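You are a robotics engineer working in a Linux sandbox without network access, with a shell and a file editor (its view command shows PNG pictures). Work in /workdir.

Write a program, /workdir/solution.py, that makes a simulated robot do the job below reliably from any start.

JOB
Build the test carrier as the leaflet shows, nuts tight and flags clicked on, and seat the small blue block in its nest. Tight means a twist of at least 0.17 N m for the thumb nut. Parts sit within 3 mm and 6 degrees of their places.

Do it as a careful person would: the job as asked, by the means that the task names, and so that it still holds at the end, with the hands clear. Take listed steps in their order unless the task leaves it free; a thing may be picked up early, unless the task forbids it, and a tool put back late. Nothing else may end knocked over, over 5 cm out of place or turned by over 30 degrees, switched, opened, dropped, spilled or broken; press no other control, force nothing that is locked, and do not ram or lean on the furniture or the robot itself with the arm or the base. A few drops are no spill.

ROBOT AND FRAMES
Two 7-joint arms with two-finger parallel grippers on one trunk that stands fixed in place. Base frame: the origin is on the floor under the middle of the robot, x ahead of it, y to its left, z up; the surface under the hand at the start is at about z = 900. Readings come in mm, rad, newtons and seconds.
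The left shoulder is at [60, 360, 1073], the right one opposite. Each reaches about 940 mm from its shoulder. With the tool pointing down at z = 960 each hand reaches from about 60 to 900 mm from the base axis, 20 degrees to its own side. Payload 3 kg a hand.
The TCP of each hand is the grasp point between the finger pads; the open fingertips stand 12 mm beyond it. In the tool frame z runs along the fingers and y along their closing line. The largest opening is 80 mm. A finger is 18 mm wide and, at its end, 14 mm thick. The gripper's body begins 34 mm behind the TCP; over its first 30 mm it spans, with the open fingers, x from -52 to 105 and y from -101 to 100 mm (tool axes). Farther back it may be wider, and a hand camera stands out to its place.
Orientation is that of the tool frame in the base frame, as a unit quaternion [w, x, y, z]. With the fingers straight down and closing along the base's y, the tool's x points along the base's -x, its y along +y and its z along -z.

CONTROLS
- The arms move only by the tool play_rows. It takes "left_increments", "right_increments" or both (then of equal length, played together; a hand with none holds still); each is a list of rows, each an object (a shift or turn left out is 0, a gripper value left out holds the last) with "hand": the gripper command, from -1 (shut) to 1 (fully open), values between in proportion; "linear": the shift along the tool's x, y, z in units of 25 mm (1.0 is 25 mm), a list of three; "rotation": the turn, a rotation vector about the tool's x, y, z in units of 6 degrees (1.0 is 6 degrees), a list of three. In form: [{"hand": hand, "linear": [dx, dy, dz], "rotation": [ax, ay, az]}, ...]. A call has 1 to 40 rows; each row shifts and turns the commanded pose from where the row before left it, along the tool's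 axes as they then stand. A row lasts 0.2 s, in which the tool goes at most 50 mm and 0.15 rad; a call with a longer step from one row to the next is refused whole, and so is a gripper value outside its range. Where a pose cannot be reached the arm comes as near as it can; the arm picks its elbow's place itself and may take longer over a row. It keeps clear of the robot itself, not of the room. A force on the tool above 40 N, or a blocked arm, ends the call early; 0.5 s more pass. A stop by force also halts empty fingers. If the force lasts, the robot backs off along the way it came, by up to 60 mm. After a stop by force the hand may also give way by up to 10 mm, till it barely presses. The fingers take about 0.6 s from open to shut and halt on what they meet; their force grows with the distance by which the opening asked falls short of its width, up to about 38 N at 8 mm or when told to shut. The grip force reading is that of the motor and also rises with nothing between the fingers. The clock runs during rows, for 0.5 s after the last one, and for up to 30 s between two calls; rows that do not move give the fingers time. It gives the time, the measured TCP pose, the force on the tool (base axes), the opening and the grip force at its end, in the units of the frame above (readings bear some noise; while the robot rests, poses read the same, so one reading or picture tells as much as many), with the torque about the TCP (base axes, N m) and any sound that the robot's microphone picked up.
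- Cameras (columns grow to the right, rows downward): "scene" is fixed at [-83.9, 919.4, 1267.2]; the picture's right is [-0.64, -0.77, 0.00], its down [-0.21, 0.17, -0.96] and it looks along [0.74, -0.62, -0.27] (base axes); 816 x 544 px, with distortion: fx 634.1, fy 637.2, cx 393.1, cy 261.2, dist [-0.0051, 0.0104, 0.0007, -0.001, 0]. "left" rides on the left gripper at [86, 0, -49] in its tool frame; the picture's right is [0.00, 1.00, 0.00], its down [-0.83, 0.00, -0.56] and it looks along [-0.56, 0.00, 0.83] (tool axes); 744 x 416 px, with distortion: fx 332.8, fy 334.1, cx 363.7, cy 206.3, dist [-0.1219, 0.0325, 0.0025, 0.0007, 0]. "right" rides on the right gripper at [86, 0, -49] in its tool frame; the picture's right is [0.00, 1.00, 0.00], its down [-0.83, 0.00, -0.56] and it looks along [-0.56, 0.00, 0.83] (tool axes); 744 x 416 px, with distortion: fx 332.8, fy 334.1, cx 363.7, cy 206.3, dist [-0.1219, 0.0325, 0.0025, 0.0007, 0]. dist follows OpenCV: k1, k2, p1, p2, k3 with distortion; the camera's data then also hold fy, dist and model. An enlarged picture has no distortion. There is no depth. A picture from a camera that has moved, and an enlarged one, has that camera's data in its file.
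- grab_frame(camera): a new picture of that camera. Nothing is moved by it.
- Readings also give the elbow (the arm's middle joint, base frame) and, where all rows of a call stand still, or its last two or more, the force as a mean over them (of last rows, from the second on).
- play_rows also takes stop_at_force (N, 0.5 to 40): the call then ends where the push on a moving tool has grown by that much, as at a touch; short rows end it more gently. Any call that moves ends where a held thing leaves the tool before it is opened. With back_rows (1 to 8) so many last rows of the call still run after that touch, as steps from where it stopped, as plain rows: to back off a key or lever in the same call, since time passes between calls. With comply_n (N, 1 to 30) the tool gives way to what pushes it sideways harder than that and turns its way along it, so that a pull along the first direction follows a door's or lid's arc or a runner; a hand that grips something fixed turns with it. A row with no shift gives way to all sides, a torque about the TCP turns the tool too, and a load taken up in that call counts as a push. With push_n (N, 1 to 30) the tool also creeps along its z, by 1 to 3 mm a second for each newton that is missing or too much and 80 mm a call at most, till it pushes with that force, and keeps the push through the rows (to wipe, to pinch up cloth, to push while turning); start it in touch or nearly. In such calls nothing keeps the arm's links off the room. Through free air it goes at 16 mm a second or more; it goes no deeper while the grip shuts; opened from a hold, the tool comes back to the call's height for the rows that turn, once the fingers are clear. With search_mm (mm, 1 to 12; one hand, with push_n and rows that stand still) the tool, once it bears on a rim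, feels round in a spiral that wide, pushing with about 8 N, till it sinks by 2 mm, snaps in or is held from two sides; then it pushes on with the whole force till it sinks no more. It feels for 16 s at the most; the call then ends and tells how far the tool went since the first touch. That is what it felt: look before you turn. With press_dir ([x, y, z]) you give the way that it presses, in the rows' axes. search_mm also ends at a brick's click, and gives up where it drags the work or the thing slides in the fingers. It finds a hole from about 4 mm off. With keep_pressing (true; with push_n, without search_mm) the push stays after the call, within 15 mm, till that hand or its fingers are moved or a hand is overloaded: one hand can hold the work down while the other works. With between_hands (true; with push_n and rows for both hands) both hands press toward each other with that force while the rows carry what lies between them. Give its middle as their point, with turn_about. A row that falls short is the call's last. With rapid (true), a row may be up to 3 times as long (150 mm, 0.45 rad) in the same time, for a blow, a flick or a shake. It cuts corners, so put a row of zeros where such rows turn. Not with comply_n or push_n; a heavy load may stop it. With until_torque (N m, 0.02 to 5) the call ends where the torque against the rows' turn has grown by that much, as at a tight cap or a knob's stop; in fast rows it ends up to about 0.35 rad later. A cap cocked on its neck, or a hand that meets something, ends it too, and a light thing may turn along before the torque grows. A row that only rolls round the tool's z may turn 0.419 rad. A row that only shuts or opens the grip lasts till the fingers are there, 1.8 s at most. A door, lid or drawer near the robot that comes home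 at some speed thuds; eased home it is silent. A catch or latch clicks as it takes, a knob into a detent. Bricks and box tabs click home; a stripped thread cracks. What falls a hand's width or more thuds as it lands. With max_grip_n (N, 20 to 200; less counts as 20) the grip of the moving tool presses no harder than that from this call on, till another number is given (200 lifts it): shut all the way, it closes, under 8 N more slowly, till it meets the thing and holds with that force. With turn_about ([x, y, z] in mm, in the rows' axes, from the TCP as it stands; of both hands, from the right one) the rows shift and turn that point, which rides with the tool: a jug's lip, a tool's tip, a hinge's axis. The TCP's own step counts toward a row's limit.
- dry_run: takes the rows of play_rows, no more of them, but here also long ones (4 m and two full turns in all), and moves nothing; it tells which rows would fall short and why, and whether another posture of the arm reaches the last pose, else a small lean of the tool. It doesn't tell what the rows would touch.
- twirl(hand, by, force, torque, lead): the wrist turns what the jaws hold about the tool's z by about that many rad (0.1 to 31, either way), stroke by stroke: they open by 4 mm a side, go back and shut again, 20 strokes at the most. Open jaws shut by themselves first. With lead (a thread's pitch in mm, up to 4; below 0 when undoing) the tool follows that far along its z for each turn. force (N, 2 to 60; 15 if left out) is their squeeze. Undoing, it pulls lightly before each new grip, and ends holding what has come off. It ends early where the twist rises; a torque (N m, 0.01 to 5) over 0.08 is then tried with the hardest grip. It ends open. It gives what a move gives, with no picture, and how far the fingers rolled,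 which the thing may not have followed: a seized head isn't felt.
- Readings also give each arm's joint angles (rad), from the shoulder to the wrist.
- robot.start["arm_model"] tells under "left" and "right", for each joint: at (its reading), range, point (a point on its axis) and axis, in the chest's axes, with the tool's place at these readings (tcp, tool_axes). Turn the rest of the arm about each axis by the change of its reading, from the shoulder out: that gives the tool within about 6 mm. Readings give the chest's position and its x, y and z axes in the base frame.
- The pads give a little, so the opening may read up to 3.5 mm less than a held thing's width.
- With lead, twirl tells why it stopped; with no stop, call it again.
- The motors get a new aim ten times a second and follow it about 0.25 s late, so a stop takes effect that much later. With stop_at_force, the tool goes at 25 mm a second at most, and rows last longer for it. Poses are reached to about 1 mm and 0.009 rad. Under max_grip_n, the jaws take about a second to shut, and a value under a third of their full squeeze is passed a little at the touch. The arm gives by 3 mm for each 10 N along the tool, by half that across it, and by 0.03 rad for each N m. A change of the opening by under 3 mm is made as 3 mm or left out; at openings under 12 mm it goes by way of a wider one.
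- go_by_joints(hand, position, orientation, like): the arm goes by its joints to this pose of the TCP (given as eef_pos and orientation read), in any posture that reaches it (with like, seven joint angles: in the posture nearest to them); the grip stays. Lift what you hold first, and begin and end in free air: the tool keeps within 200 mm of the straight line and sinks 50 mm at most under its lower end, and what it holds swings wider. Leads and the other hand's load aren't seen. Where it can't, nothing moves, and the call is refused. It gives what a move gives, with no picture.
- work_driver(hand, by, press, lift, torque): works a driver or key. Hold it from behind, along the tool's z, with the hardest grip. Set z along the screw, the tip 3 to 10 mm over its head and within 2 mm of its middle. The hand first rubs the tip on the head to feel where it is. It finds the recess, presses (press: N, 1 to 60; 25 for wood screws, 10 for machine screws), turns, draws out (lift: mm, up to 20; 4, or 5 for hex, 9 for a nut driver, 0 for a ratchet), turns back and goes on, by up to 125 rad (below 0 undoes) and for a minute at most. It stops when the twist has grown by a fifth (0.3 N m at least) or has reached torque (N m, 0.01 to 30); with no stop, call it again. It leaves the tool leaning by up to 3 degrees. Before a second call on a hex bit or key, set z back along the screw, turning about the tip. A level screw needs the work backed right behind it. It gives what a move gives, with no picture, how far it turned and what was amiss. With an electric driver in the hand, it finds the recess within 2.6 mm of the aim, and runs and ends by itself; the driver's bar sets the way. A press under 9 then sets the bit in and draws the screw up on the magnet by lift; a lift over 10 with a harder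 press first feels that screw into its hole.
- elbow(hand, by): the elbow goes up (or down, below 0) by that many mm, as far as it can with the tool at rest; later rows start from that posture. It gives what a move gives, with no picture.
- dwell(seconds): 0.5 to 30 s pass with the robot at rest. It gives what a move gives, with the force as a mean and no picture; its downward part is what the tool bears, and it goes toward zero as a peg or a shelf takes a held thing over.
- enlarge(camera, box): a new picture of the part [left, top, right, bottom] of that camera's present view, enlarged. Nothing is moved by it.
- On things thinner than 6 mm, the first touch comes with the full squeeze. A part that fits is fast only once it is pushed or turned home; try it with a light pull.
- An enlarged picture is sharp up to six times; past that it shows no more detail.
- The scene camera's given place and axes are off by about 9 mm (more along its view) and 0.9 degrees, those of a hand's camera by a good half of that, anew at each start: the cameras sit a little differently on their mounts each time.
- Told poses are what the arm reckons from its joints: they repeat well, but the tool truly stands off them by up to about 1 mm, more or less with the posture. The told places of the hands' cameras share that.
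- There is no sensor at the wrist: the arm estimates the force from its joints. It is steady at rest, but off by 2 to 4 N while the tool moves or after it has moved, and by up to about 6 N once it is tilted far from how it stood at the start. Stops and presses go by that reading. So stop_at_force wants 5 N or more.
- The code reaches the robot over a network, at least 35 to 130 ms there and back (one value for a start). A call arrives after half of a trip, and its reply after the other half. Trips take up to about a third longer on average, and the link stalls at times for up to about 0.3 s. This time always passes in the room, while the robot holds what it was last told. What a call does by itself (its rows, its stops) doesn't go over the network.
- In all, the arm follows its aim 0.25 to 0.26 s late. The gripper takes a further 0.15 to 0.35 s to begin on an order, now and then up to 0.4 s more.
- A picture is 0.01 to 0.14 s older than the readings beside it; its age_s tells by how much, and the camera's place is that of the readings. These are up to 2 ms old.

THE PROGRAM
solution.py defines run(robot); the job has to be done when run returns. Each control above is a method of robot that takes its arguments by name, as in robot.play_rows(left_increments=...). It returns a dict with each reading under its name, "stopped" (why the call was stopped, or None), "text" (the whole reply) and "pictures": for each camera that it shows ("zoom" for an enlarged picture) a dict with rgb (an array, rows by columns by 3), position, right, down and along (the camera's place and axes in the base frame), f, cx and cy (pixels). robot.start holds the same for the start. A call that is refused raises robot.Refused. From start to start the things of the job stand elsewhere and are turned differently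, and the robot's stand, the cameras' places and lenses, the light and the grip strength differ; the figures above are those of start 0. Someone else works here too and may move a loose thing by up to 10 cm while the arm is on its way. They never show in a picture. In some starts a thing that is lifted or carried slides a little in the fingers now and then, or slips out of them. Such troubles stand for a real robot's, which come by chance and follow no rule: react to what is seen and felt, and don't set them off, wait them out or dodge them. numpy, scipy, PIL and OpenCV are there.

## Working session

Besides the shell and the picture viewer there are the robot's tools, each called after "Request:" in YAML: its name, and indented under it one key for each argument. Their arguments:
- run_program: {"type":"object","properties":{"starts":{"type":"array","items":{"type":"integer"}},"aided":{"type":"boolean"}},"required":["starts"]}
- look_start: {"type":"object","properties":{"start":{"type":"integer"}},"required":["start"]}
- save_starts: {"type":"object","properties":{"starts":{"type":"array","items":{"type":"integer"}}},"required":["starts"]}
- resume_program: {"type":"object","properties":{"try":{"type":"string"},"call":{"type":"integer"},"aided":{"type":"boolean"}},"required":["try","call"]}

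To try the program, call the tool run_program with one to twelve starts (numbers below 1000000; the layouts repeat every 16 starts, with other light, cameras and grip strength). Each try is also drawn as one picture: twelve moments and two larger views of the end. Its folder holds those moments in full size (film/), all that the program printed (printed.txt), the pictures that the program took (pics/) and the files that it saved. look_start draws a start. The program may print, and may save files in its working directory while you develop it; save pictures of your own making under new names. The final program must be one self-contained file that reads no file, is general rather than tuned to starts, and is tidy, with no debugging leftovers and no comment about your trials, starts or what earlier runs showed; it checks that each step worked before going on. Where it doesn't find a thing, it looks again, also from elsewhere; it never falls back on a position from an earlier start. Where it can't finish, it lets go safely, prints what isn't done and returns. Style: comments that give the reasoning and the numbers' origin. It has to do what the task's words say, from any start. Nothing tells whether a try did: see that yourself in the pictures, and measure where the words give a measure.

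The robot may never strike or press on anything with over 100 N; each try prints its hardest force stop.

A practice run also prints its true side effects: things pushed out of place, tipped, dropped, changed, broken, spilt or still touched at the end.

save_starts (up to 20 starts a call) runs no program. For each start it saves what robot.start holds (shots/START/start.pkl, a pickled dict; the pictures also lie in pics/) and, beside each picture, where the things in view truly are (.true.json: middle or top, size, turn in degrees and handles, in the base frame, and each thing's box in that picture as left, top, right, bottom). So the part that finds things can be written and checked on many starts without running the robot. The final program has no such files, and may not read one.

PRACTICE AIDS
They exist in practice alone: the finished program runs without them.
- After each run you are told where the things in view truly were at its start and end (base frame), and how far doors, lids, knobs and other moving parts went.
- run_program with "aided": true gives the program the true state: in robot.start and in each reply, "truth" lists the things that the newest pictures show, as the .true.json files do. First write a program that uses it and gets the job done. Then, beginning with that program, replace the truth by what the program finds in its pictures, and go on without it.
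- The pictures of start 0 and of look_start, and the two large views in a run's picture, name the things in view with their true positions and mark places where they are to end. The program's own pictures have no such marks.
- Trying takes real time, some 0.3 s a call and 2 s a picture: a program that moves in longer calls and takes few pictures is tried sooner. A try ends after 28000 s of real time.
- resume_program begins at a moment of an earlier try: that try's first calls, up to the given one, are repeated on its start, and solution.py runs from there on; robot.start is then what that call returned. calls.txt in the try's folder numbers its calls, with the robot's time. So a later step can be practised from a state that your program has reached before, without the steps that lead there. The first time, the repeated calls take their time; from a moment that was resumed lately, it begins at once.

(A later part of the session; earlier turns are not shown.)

View /workdir/runs/002_start0/pics/001_zoom.png

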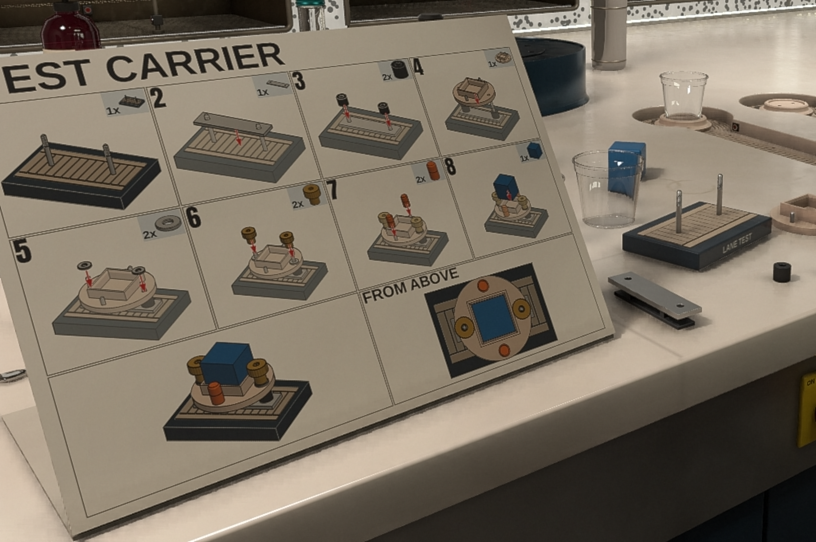

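View /workdir/runs/002_start0/pics/008_zoom.png

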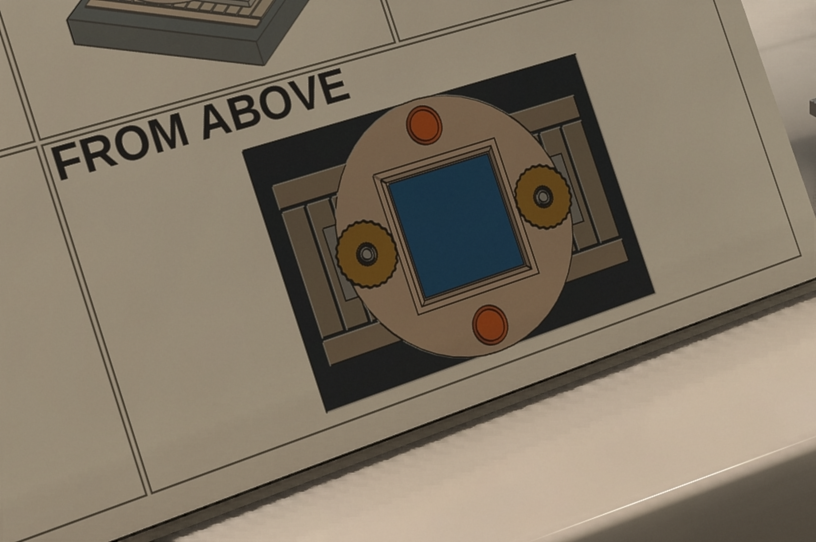

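View /workdir/runs/002_start0/pics/009_zoom.png

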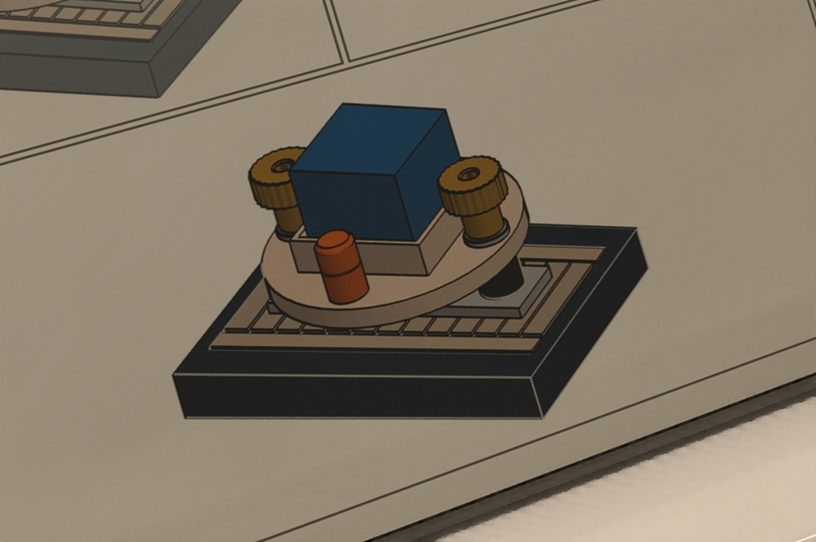

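View /workdir/runs/002_start0/pics/010_zoom.png

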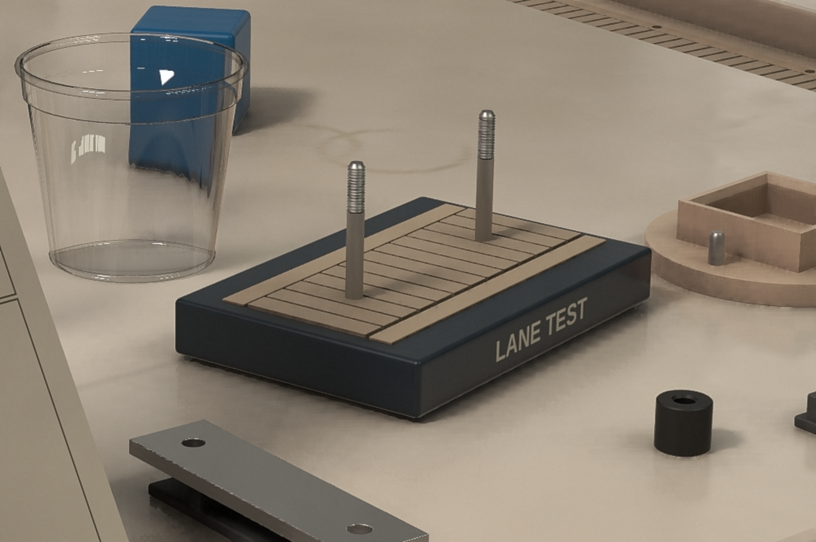

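View /workdir/runs/002_start0/pics/011_zoom.png

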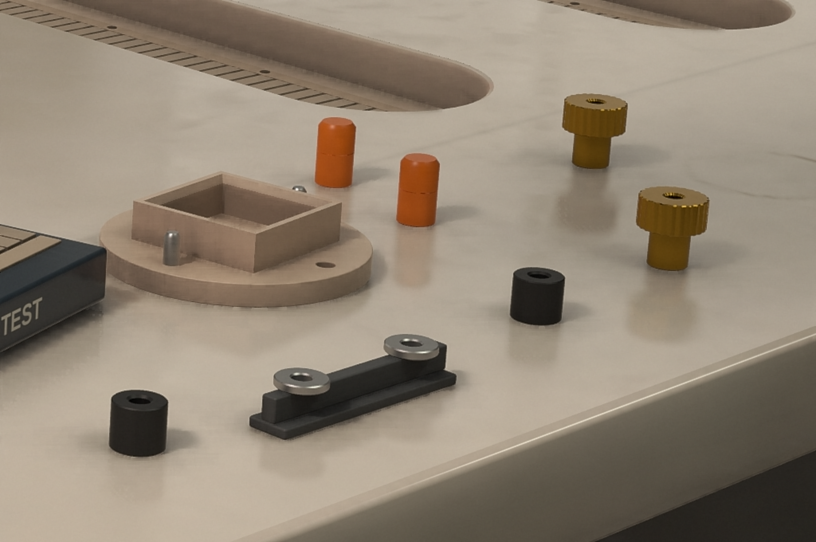

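```bash
cd /workdir; cat > lay.py <<'EOF'
import json,pickle,numpy as np,cv2
for s in range(16):
    d=pickle.load(open(f'shots/{s}/start.pkl','rb'))
    T={}
    for c in ('scene','left','right'):
        for t in json.load(open(f'shots/{s}/pics/000_{c}.true.json'))['things']:
            T[(t['name'],tuple(t['centre']))]=t
    print('---',s,d['left_eef_pos'],d['right_eef_pos'],d['chest position'], d['pictures']['scene']['position'])
    print('; '.join(f"{t['name'].split()[-1]} {[int(x) for x in t['centre']]} {t['yaw']:.0f}" for k,t in sorted(T.items())))
    if s<16: print('   ',{t['name']:t['size'] for t in T.values() if t['name'] not in ('parts rest','plastic cup')})
for c in ('left','right','scene'):
    ims=[cv2.imread(f'shots/{s}/pics/000_{c}.png') for s in range(16)]
    for h in range(2):
        M=np.vstack([np.hstack(ims[h*8+i*2:h*8+i*2+2]) for i in range(4)])
        cv2.imwrite(f'pics/all_{c}_{h}.png',M)
EOF
python3 lay.py
```

```text
--- 0 [591.9, 307.9, 1233.5] [475.0, -101.0, 1241.7] [0.1, -0.1, 1072.9] [ -83.9  919.4 1267.2]
bracket [575, 375, 915] -2; jig [684, 220, 935] -76; puck [658, 63, 912] -174; rest [534, 142, 906] -1; rest [575, 375, 906] -2; cup [800, 370, 938] -90; cup [810, 250, 938] -90; flag [649, -32, 913] 125; flag [702, -47, 913] -103; block [942, 119, 922] -138; spacer [551, 23, 908] -44; spacer [553, 226, 908] 94; nut [557, -66, 913] -30; nut [654, -153, 913] 57; washer [533, 115, 914] -91; washer [535, 169, 914] -91
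    {'belt jig': [150.0, 100.0, 71.0], 'belt bracket': [108.0, 28.0, 5.0], 'carrier puck': [101.0, 101.0, 24.0], 'spacer': [18.0, 17.0, 16.0], 'washer': [18.0, 17.0, 3.0], 'small block': [45.0, 45.0, 45.0], 'thumb nut': [25.0, 24.0, 27.0], 'sensor flag': [15.0, 15.0, 26.0]}
--- 1 [558.8, 266.8, 1218.2] [503.2, -257.5, 1213.2] [-0.1, 0.0, 1072.9] [2.0000e-01 8.3410e+02 1.3579e+03]
bracket [599, 179, 915] 2; jig [638, 48, 935] 90; leaflet [611, 484, 1033] -85; puck [648, -107, 912] -4; rest [526, 79, 906] -11; rest [599, 179, 906] 2; cup [800, 220, 938] -90; flag [541, -63, 913] 161; flag [774, -112, 913] -152; block [892, 7, 922] -83; spacer [517, -118, 908] 74; spacer [789, 6, 908] 33; nut [660, -192, 913] 104; nut [707, -245, 913] 165; washer [521, 53, 914] -101; washer [532, 105, 914] -101
    {'belt jig': [150.0, 100.0, 71.0], 'belt bracket': [108.0, 28.0, 5.0], 'carrier puck': [101.0, 101.0, 24.0], 'spacer': [18.0, 17.0, 16.0], 'washer': [18.0, 17.0, 3.0], 'small block': [45.0, 45.0, 45.0], 'thumb nut': [25.0, 24.0, 27.0], 'sensor flag': [15.0, 15.0, 26.0], 'carrier leaflet': [420.0, 193.0, 265.0]}
--- 2 [511.7, 164.5, 1207.7] [600.1, -265.9, 1166.4] [-0.0, -0.0, 1073.2] [ -72.   911.4 1335.1]
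bracket [519, 207, 915] -5; jig [534, 51, 935] -101; puck [538, -134, 912] -106; rest [412, 100, 906] -1; rest [519, 207, 906] -5; cup [700, 220, 938] -90; cup [710, 100, 938] -90; flag [445, -56, 913] -154; flag [528, -257, 913] 106; block [757, -160, 922] -89; spacer [644, 109, 908] 165; spacer [692, -91, 908] -170; nut [470, -241, 913] 55; nut [660, -198, 913] -75; washer [412, 73, 914] -91; washer [413, 127, 914] -91
    {'belt jig': [150.0, 100.0, 71.0], 'belt bracket': [108.0, 28.0, 5.0], 'carrier puck': [101.0, 101.0, 24.0], 'spacer': [18.0, 17.0, 16.0], 'washer': [18.0, 17.0, 3.0], 'small block': [45.0, 45.0, 45.0], 'thumb nut': [25.0, 24.0, 27.0], 'sensor flag': [15.0, 15.0, 26.0]}
--- 3 [531.8, 241.5, 1230.4] [569.0, -317.9, 1189.3] [0.1, -0.1, 1073.0] [1429.8 -545.  1346.9]
bracket [519, 139, 915] 2; jig [530, 10, 935] -90; leaflet [534, 439, 1033] -86; puck [566, -139, 912] 91; rest [519, 139, 906] 2; cup [700, 170, 938] -90; flag [480, -137, 913] 157; flag [636, 52, 913] -97; block [673, -216, 922] 24; spacer [678, -47, 908] -81; spacer [793, -66, 908] 113; measure [710, 280, 944] -90; nut [433, -325, 913] 163; nut [614, -46, 913] 0; washer [430, 19, 914] -78; washer [441, -34, 914] -78
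    {'belt jig': [150.0, 100.0, 71.0], 'belt bracket': [108.0, 28.0, 5.0], 'carrier puck': [101.0, 101.0, 24.0], 'spacer': [18.0, 17.0, 16.0], 'washer': [18.0, 17.0, 3.0], 'small block': [45.0, 45.0, 45.0], 'thumb nut': [25.0, 24.0, 27.0], 'sensor flag': [15.0, 15.0, 26.0], 'carrier leaflet': [420.0, 193.0, 265.0], 'spirit measure': [44.0, 42.0, 88.0]}
--- 4 [460.6, 291.4, 1239.6] [519.9, -78.8, 1248.1] [0.1, -0.1, 1072.9] [  46.3 1066.1 1277.4]
bracket [603, 311, 915] 13; jig [604, 191, 935] -88; leaflet [590, 594, 1033] -85; puck [797, 40, 912] -103; rest [470, 86, 906] 11; rest [603, 311, 906] 13; cup [750, 320, 938] -90; flag [583, 65, 913] -95; flag [611, -166, 913] 159; block [580, -12, 922] 111; spacer [472, 301, 908] 93; spacer [683, -1, 908] -111; nut [479, -100, 913] 154; nut [704, -163, 913] -127; washer [464, 113, 914] -79; washer [475, 60, 914] -79
    {'belt jig': [150.0, 100.0, 71.0], 'belt bracket': [108.0, 28.0, 5.0], 'carrier puck': [101.0, 101.0, 24.0], 'spacer': [18.0, 17.0, 16.0], 'washer': [18.0, 17.0, 3.0], 'small block': [45.0, 45.0, 45.0], 'thumb nut': [25.0, 24.0, 27.0], 'sensor flag': [15.0, 15.0, 26.0], 'carrier leaflet': [420.0, 193.0, 265.0]}
--- 5 [553.0, 335.6, 1192.3] [552.4, -102.8, 1225.4] [0.1, 0.1, 1073.0] [  16.8  920.3 1366.8]
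bracket [630, 209, 915] 2; jig [571, 53, 935] -96; leaflet [571, 476, 1033] -83; puck [615, -105, 912] -90; rest [630, 209, 906] 2; cup [750, 220, 938] -90; flag [461, 176, 913] 83; flag [575, -259, 913] 49; block [749, -37, 922] 94; spacer [531, 191, 908] -48; spacer [665, 134, 908] 9; measure [760, 330, 944] -90; nut [476, -85, 913] -38; nut [641, -265, 913] -103; washer [464, -26, 914] -92; washer [465, 28, 914] -92
    {'belt jig': [150.0, 100.0, 71.0], 'belt bracket': [108.0, 28.0, 5.0], 'carrier puck': [101.0, 101.0, 24.0], 'spacer': [18.0, 17.0, 16.0], 'washer': [18.0, 17.0, 3.0], 'small block': [45.0, 45.0, 45.0], 'thumb nut': [25.0, 24.0, 27.0], 'sensor flag': [15.0, 15.0, 26.0], 'carrier leaflet': [420.0, 193.0, 265.0], 'spirit measure': [44.0, 42.0, 88.0]}
--- 6 [601.4, 221.0, 1219.9] [517.6, -202.7, 1221.2] [-0.0, -0.0, 1073.1] [-110.8  770.9 1313.8]
bracket [568, 214, 915] 0; jig [594, 76, 935] -105; leaflet [577, 464, 1033] -88; puck [586, -89, 912] -172; rest [568, 214, 906] 0; cup [750, 220, 938] -90; flag [463, -39, 913] -26; flag [671, -169, 913] -12; block [808, -48, 922] -18; spacer [492, -147, 908] 49; spacer [770, 27, 908] -23; measure [760, 330, 944] -90; nut [555, -247, 913] -99; nut [719, -72, 913] -36; washer [462, 9, 914] -100; washer [472, 62, 914] -100
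    {'belt jig': [150.0, 100.0, 71.0], 'belt bracket': [108.0, 28.0, 5.0], 'carrier puck': [101.0, 101.0, 24.0], 'spacer': [18.0, 17.0, 16.0], 'washer': [18.0, 17.0, 3.0], 'small block': [45.0, 45.0, 45.0], 'thumb nut': [25.0, 24.0, 27.0], 'sensor flag': [15.0, 15.0, 26.0], 'carrier leaflet': [420.0, 193.0, 265.0], 'spirit measure': [44.0, 42.0, 88.0]}
--- 7 [531.9, 335.7, 1199.5] [565.9, -132.1, 1207.0] [-0.2, 0.0, 1073.0] [ -81.8  903.1 1456.5]
bracket [605, 261, 915] -6; jig [611, 164, 935] 170; leaflet [570, 537, 1033] -83; puck [657, -97, 912] 68; rest [476, 168, 906] -13; rest [605, 261, 906] -6; cup [750, 270, 938] -90; flag [470, -219, 913] -80; flag [557, 25, 913] -21; block [660, 57, 922] -111; spacer [495, 85, 908] -135; spacer [546, -68, 908] 31; nut [532, -212, 913] 3; nut [646, -254, 913] 148; washer [470, 142, 914] -103; washer [482, 194, 914] -103
    {'belt jig': [150.0, 100.0, 71.0], 'belt bracket': [108.0, 28.0, 5.0], 'carrier puck': [101.0, 101.0, 24.0], 'spacer': [18.0, 17.0, 16.0], 'washer': [18.0, 17.0, 3.0], 'small block': [45.0, 45.0, 45.0], 'thumb nut': [25.0, 24.0, 27.0], 'sensor flag': [15.0, 15.0, 26.0], 'carrier leaflet': [420.0, 193.0, 265.0]}
--- 8 [448.5, 410.6, 1192.9] [575.3, 0.1, 1166.3] [-0.1, -0.0, 1072.8] [  36.5 1062.1 1377.8]
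bracket [684, 345, 915] -28; jig [618, 201, 935] -84; leaflet [615, 643, 1033] -84; puck [665, 45, 912] -90; rest [519, 254, 906] 15; rest [684, 345, 906] -28; cup [810, 250, 938] -90; flag [539, 68, 913] 152; flag [676, -158, 913] -72; block [727, 186, 922] -4; spacer [522, 112, 908] -139; spacer [593, 365, 908] -102; nut [710, 245, 913] -112; nut [796, 130, 913] -113; washer [512, 280, 914] -75; washer [526, 228, 914] -75
    {'belt jig': [150.0, 100.0, 71.0], 'belt bracket': [108.0, 28.0, 5.0], 'carrier puck': [101.0, 101.0, 24.0], 'spacer': [18.0, 17.0, 16.0], 'washer': [18.0, 17.0, 3.0], 'small block': [45.0, 45.0, 45.0], 'thumb nut': [25.0, 24.0, 27.0], 'sensor flag': [15.0, 15.0, 26.0], 'carrier leaflet': [420.0, 193.0, 265.0]}
--- 9 [537.1, 243.1, 1182.2] [530.4, -284.0, 1176.2] [-0.1, -0.1, 1073.1] [  34.3  948.9 1289.8]
bracket [526, 176, 915] -9; jig [475, 48, 935] 87; leaflet [477, 461, 1033] -84; puck [450, -112, 912] 1; rest [526, 176, 906] -9; cup [650, 170, 938] -90; flag [581, -178, 913] 133; flag [595, -28, 913] 24; block [744, -105, 922] -88; spacer [529, -222, 908] 70; spacer [618, -235, 908] -54; measure [660, 280, 944] -90; nut [394, -193, 913] -99; nut [526, -307, 913] -75; washer [368, 125, 914] -84; washer [373, 72, 914] -84
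    {'belt jig': [150.0, 100.0, 71.0], 'belt bracket': [108.0, 28.0, 5.0], 'carrier puck': [101.0, 101.0, 24.0], 'spacer': [18.0, 17.0, 16.0], 'washer': [18.0, 17.0, 3.0], 'small block': [45.0, 45.0, 45.0], 'thumb nut': [25.0, 24.0, 27.0], 'sensor flag': [15.0, 15.0, 26.0], 'spirit measure': [44.0, 42.0, 88.0], 'carrier leaflet': [420.0, 193.0, 265.0]}
--- 10 [569.7, 315.0, 1176.9] [582.2, -153.9, 1249.7] [0.0, 0.1, 1072.9] [1280.7 -457.7 1375.9]
bracket [560, 248, 915] -27; jig [672, 73, 935] 86; leaflet [629, 528, 1033] -90; puck [574, -92, 912] 78; rest [560, 141, 906] -3; rest [560, 248, 906] -27; cup [800, 270, 938] -90; flag [552, 56, 913] -61; flag [720, -37, 913] -110; block [769, 38, 922] -11; spacer [730, 183, 908] 86; spacer [845, 72, 908] 154; nut [642, -204, 913] 8; nut [672, -48, 913] -14; washer [559, 114, 914] -93; washer [562, 168, 914] -93
    {'belt jig': [150.0, 100.0, 71.0], 'belt bracket': [108.0, 28.0, 5.0], 'carrier puck': [101.0, 101.0, 24.0], 'spacer': [18.0, 17.0, 16.0], 'washer': [18.0, 17.0, 3.0], 'small block': [45.0, 45.0, 45.0], 'thumb nut': [25.0, 24.0, 27.0], 'sensor flag': [15.0, 15.0, 26.0], 'carrier leaflet': [420.0, 193.0, 265.0]}
--- 11 [422.4, 370.8, 1162.7] [627.1, -99.6, 1157.7] [0.0, -0.1, 1073.0] [-151.2 1009.3 1275.7]
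bracket [579, 306, 915] -30; jig [531, 176, 935] -91; leaflet [524, 604, 1033] -84; puck [705, 51, 912] -64; rest [434, 115, 906] 2; rest [579, 306, 906] -30; cup [700, 320, 938] -90; flag [435, -113, 913] -54; flag [621, 146, 913] 51; block [485, 4, 922] -96; spacer [425, 27, 908] 140; spacer [569, 3, 908] 10; nut [604, -103, 913] 71; nut [702, -143, 913] -99; washer [433, 142, 914] -88; washer [435, 88, 914] -88
    {'belt jig': [150.0, 100.0, 71.0], 'belt bracket': [108.0, 28.0, 5.0], 'carrier puck': [101.0, 101.0, 24.0], 'spacer': [18.0, 17.0, 16.0], 'washer': [18.0, 17.0, 3.0], 'small block': [45.0, 45.0, 45.0], 'thumb nut': [25.0, 24.0, 27.0], 'sensor flag': [15.0, 15.0, 26.0], 'carrier leaflet': [420.0, 193.0, 265.0]}
--- 12 [493.6, 204.8, 1194.5] [615.9, -248.2, 1187.5] [-0.1, 0.1, 1073.0] [   8.9  978.6 1336.2]
bracket [545, 222, 915] -29; jig [576, 80, 935] -93; leaflet [586, 516, 1033] -87; puck [748, -36, 912] -15; rest [482, 123, 906] 1; rest [545, 222, 906] -29; cup [750, 220, 938] -90; flag [602, -105, 913] 118; flag [623, -39, 913] 67; block [573, -164, 922] -74; spacer [464, -34, 908] -176; spacer [663, 121, 908] 82; nut [685, -255, 913] -179; nut [820, -207, 913] 21; washer [481, 150, 914] -89; washer [482, 96, 914] -89
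    {'belt jig': [150.0, 100.0, 71.0], 'belt bracket': [108.0, 28.0, 5.0], 'carrier puck': [101.0, 101.0, 24.0], 'spacer': [18.0, 17.0, 16.0], 'washer': [18.0, 17.0, 3.0], 'small block': [45.0, 45.0, 45.0], 'thumb nut': [25.0, 24.0, 27.0], 'sensor flag': [15.0, 15.0, 26.0], 'carrier leaflet': [420.0, 193.0, 265.0]}
--- 13 [536.2, 189.6, 1145.8] [604.7, -227.0, 1175.5] [0.1, 0.0, 1073.1] [1214.7  906.5 1407.2]
bracket [492, 197, 915] -14; jig [551, 84, 935] 12; puck [506, -190, 912] 101; rest [418, 49, 906] -13; rest [492, 197, 906] -14; cup [700, 220, 938] -90; cup [710, 100, 938] -90; flag [408, -151, 913] -37; flag [763, -57, 913] -167; block [802, 50, 922] 18; spacer [505, -37, 908] -165; spacer [709, -13, 908] 4; nut [631, -128, 913] 0; nut [775, -248, 913] -105; washer [412, 23, 914] -103; washer [423, 76, 914] -103
    {'belt jig': [150.0, 100.0, 71.0], 'belt bracket': [108.0, 28.0, 5.0], 'carrier puck': [101.0, 101.0, 24.0], 'spacer': [18.0, 17.0, 16.0], 'washer': [18.0, 17.0, 3.0], 'small block': [45.0, 45.0, 45.0], 'thumb nut': [25.0, 24.0, 27.0], 'sensor flag': [15.0, 15.0, 26.0]}
--- 14 [541.2, 431.4, 1180.6] [509.8, -93.6, 1205.1] [-0.0, -0.2, 1072.9] [ -91.2  882.4 1454.2]
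bracket [416, 275, 915] -10; jig [474, 139, 935] -100; leaflet [467, 558, 1033] -84; puck [781, -11, 912] -72; rest [416, 275, 906] -10; cup [650, 320, 938] -90; flag [511, -217, 913] 43; flag [682, 86, 913] -46; block [592, 107, 922] 100; spacer [399, 24, 908] 41; spacer [429, -34, 908] -37; measure [660, 430, 944] -90; nut [406, -103, 913] 178; nut [516, -151, 913] 64; washer [366, 77, 914] -90; washer [366, 131, 914] -90
    {'belt jig': [150.0, 100.0, 71.0], 'belt bracket': [108.0, 28.0, 5.0], 'carrier puck': [101.0, 101.0, 24.0], 'spacer': [18.0, 17.0, 16.0], 'washer': [18.0, 17.0, 3.0], 'small block': [45.0, 45.0, 45.0], 'thumb nut': [25.0, 24.0, 27.0], 'sensor flag': [15.0, 15.0, 26.0], 'carrier leaflet': [420.0, 193.0, 265.0], 'spirit measure': [44.0, 42.0, 88.0]}
--- 15 [623.1, 235.7, 1221.0] [600.7, -251.7, 1206.5] [-0.1, -0.0, 1073.1] [  56.7 -591.7 1312.8]
bracket [561, 160, 915] -14; jig [623, 32, 935] -100; leaflet [624, 427, 1033] -87; puck [706, -183, 912] -153; rest [561, 160, 906] -14; cup [800, 170, 938] -90; flag [605, -309, 913] 57; flag [732, 87, 913] 70; block [769, -61, 922] 68; spacer [547, -78, 908] -4; spacer [867, -71, 908] -64; measure [810, 280, 944] -90; nut [501, -179, 913] -165; nut [572, -144, 913] 106; washer [513, -21, 914] -106; washer [527, 31, 914] -106
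    {'belt jig': [150.0, 100.0, 71.0], 'belt bracket': [108.0, 28.0, 5.0], 'carrier puck': [101.0, 101.0, 24.0], 'spacer': [18.0, 17.0, 16.0], 'washer': [18.0, 17.0, 3.0], 'small block': [45.0, 45.0, 45.0], 'thumb nut': [25.0, 24.0, 27.0], 'sensor flag': [15.0, 15.0, 26.0], 'carrier leaflet': [420.0, 193.0, 265.0], 'spirit measure': [44.0, 42.0, 88.0]}
```

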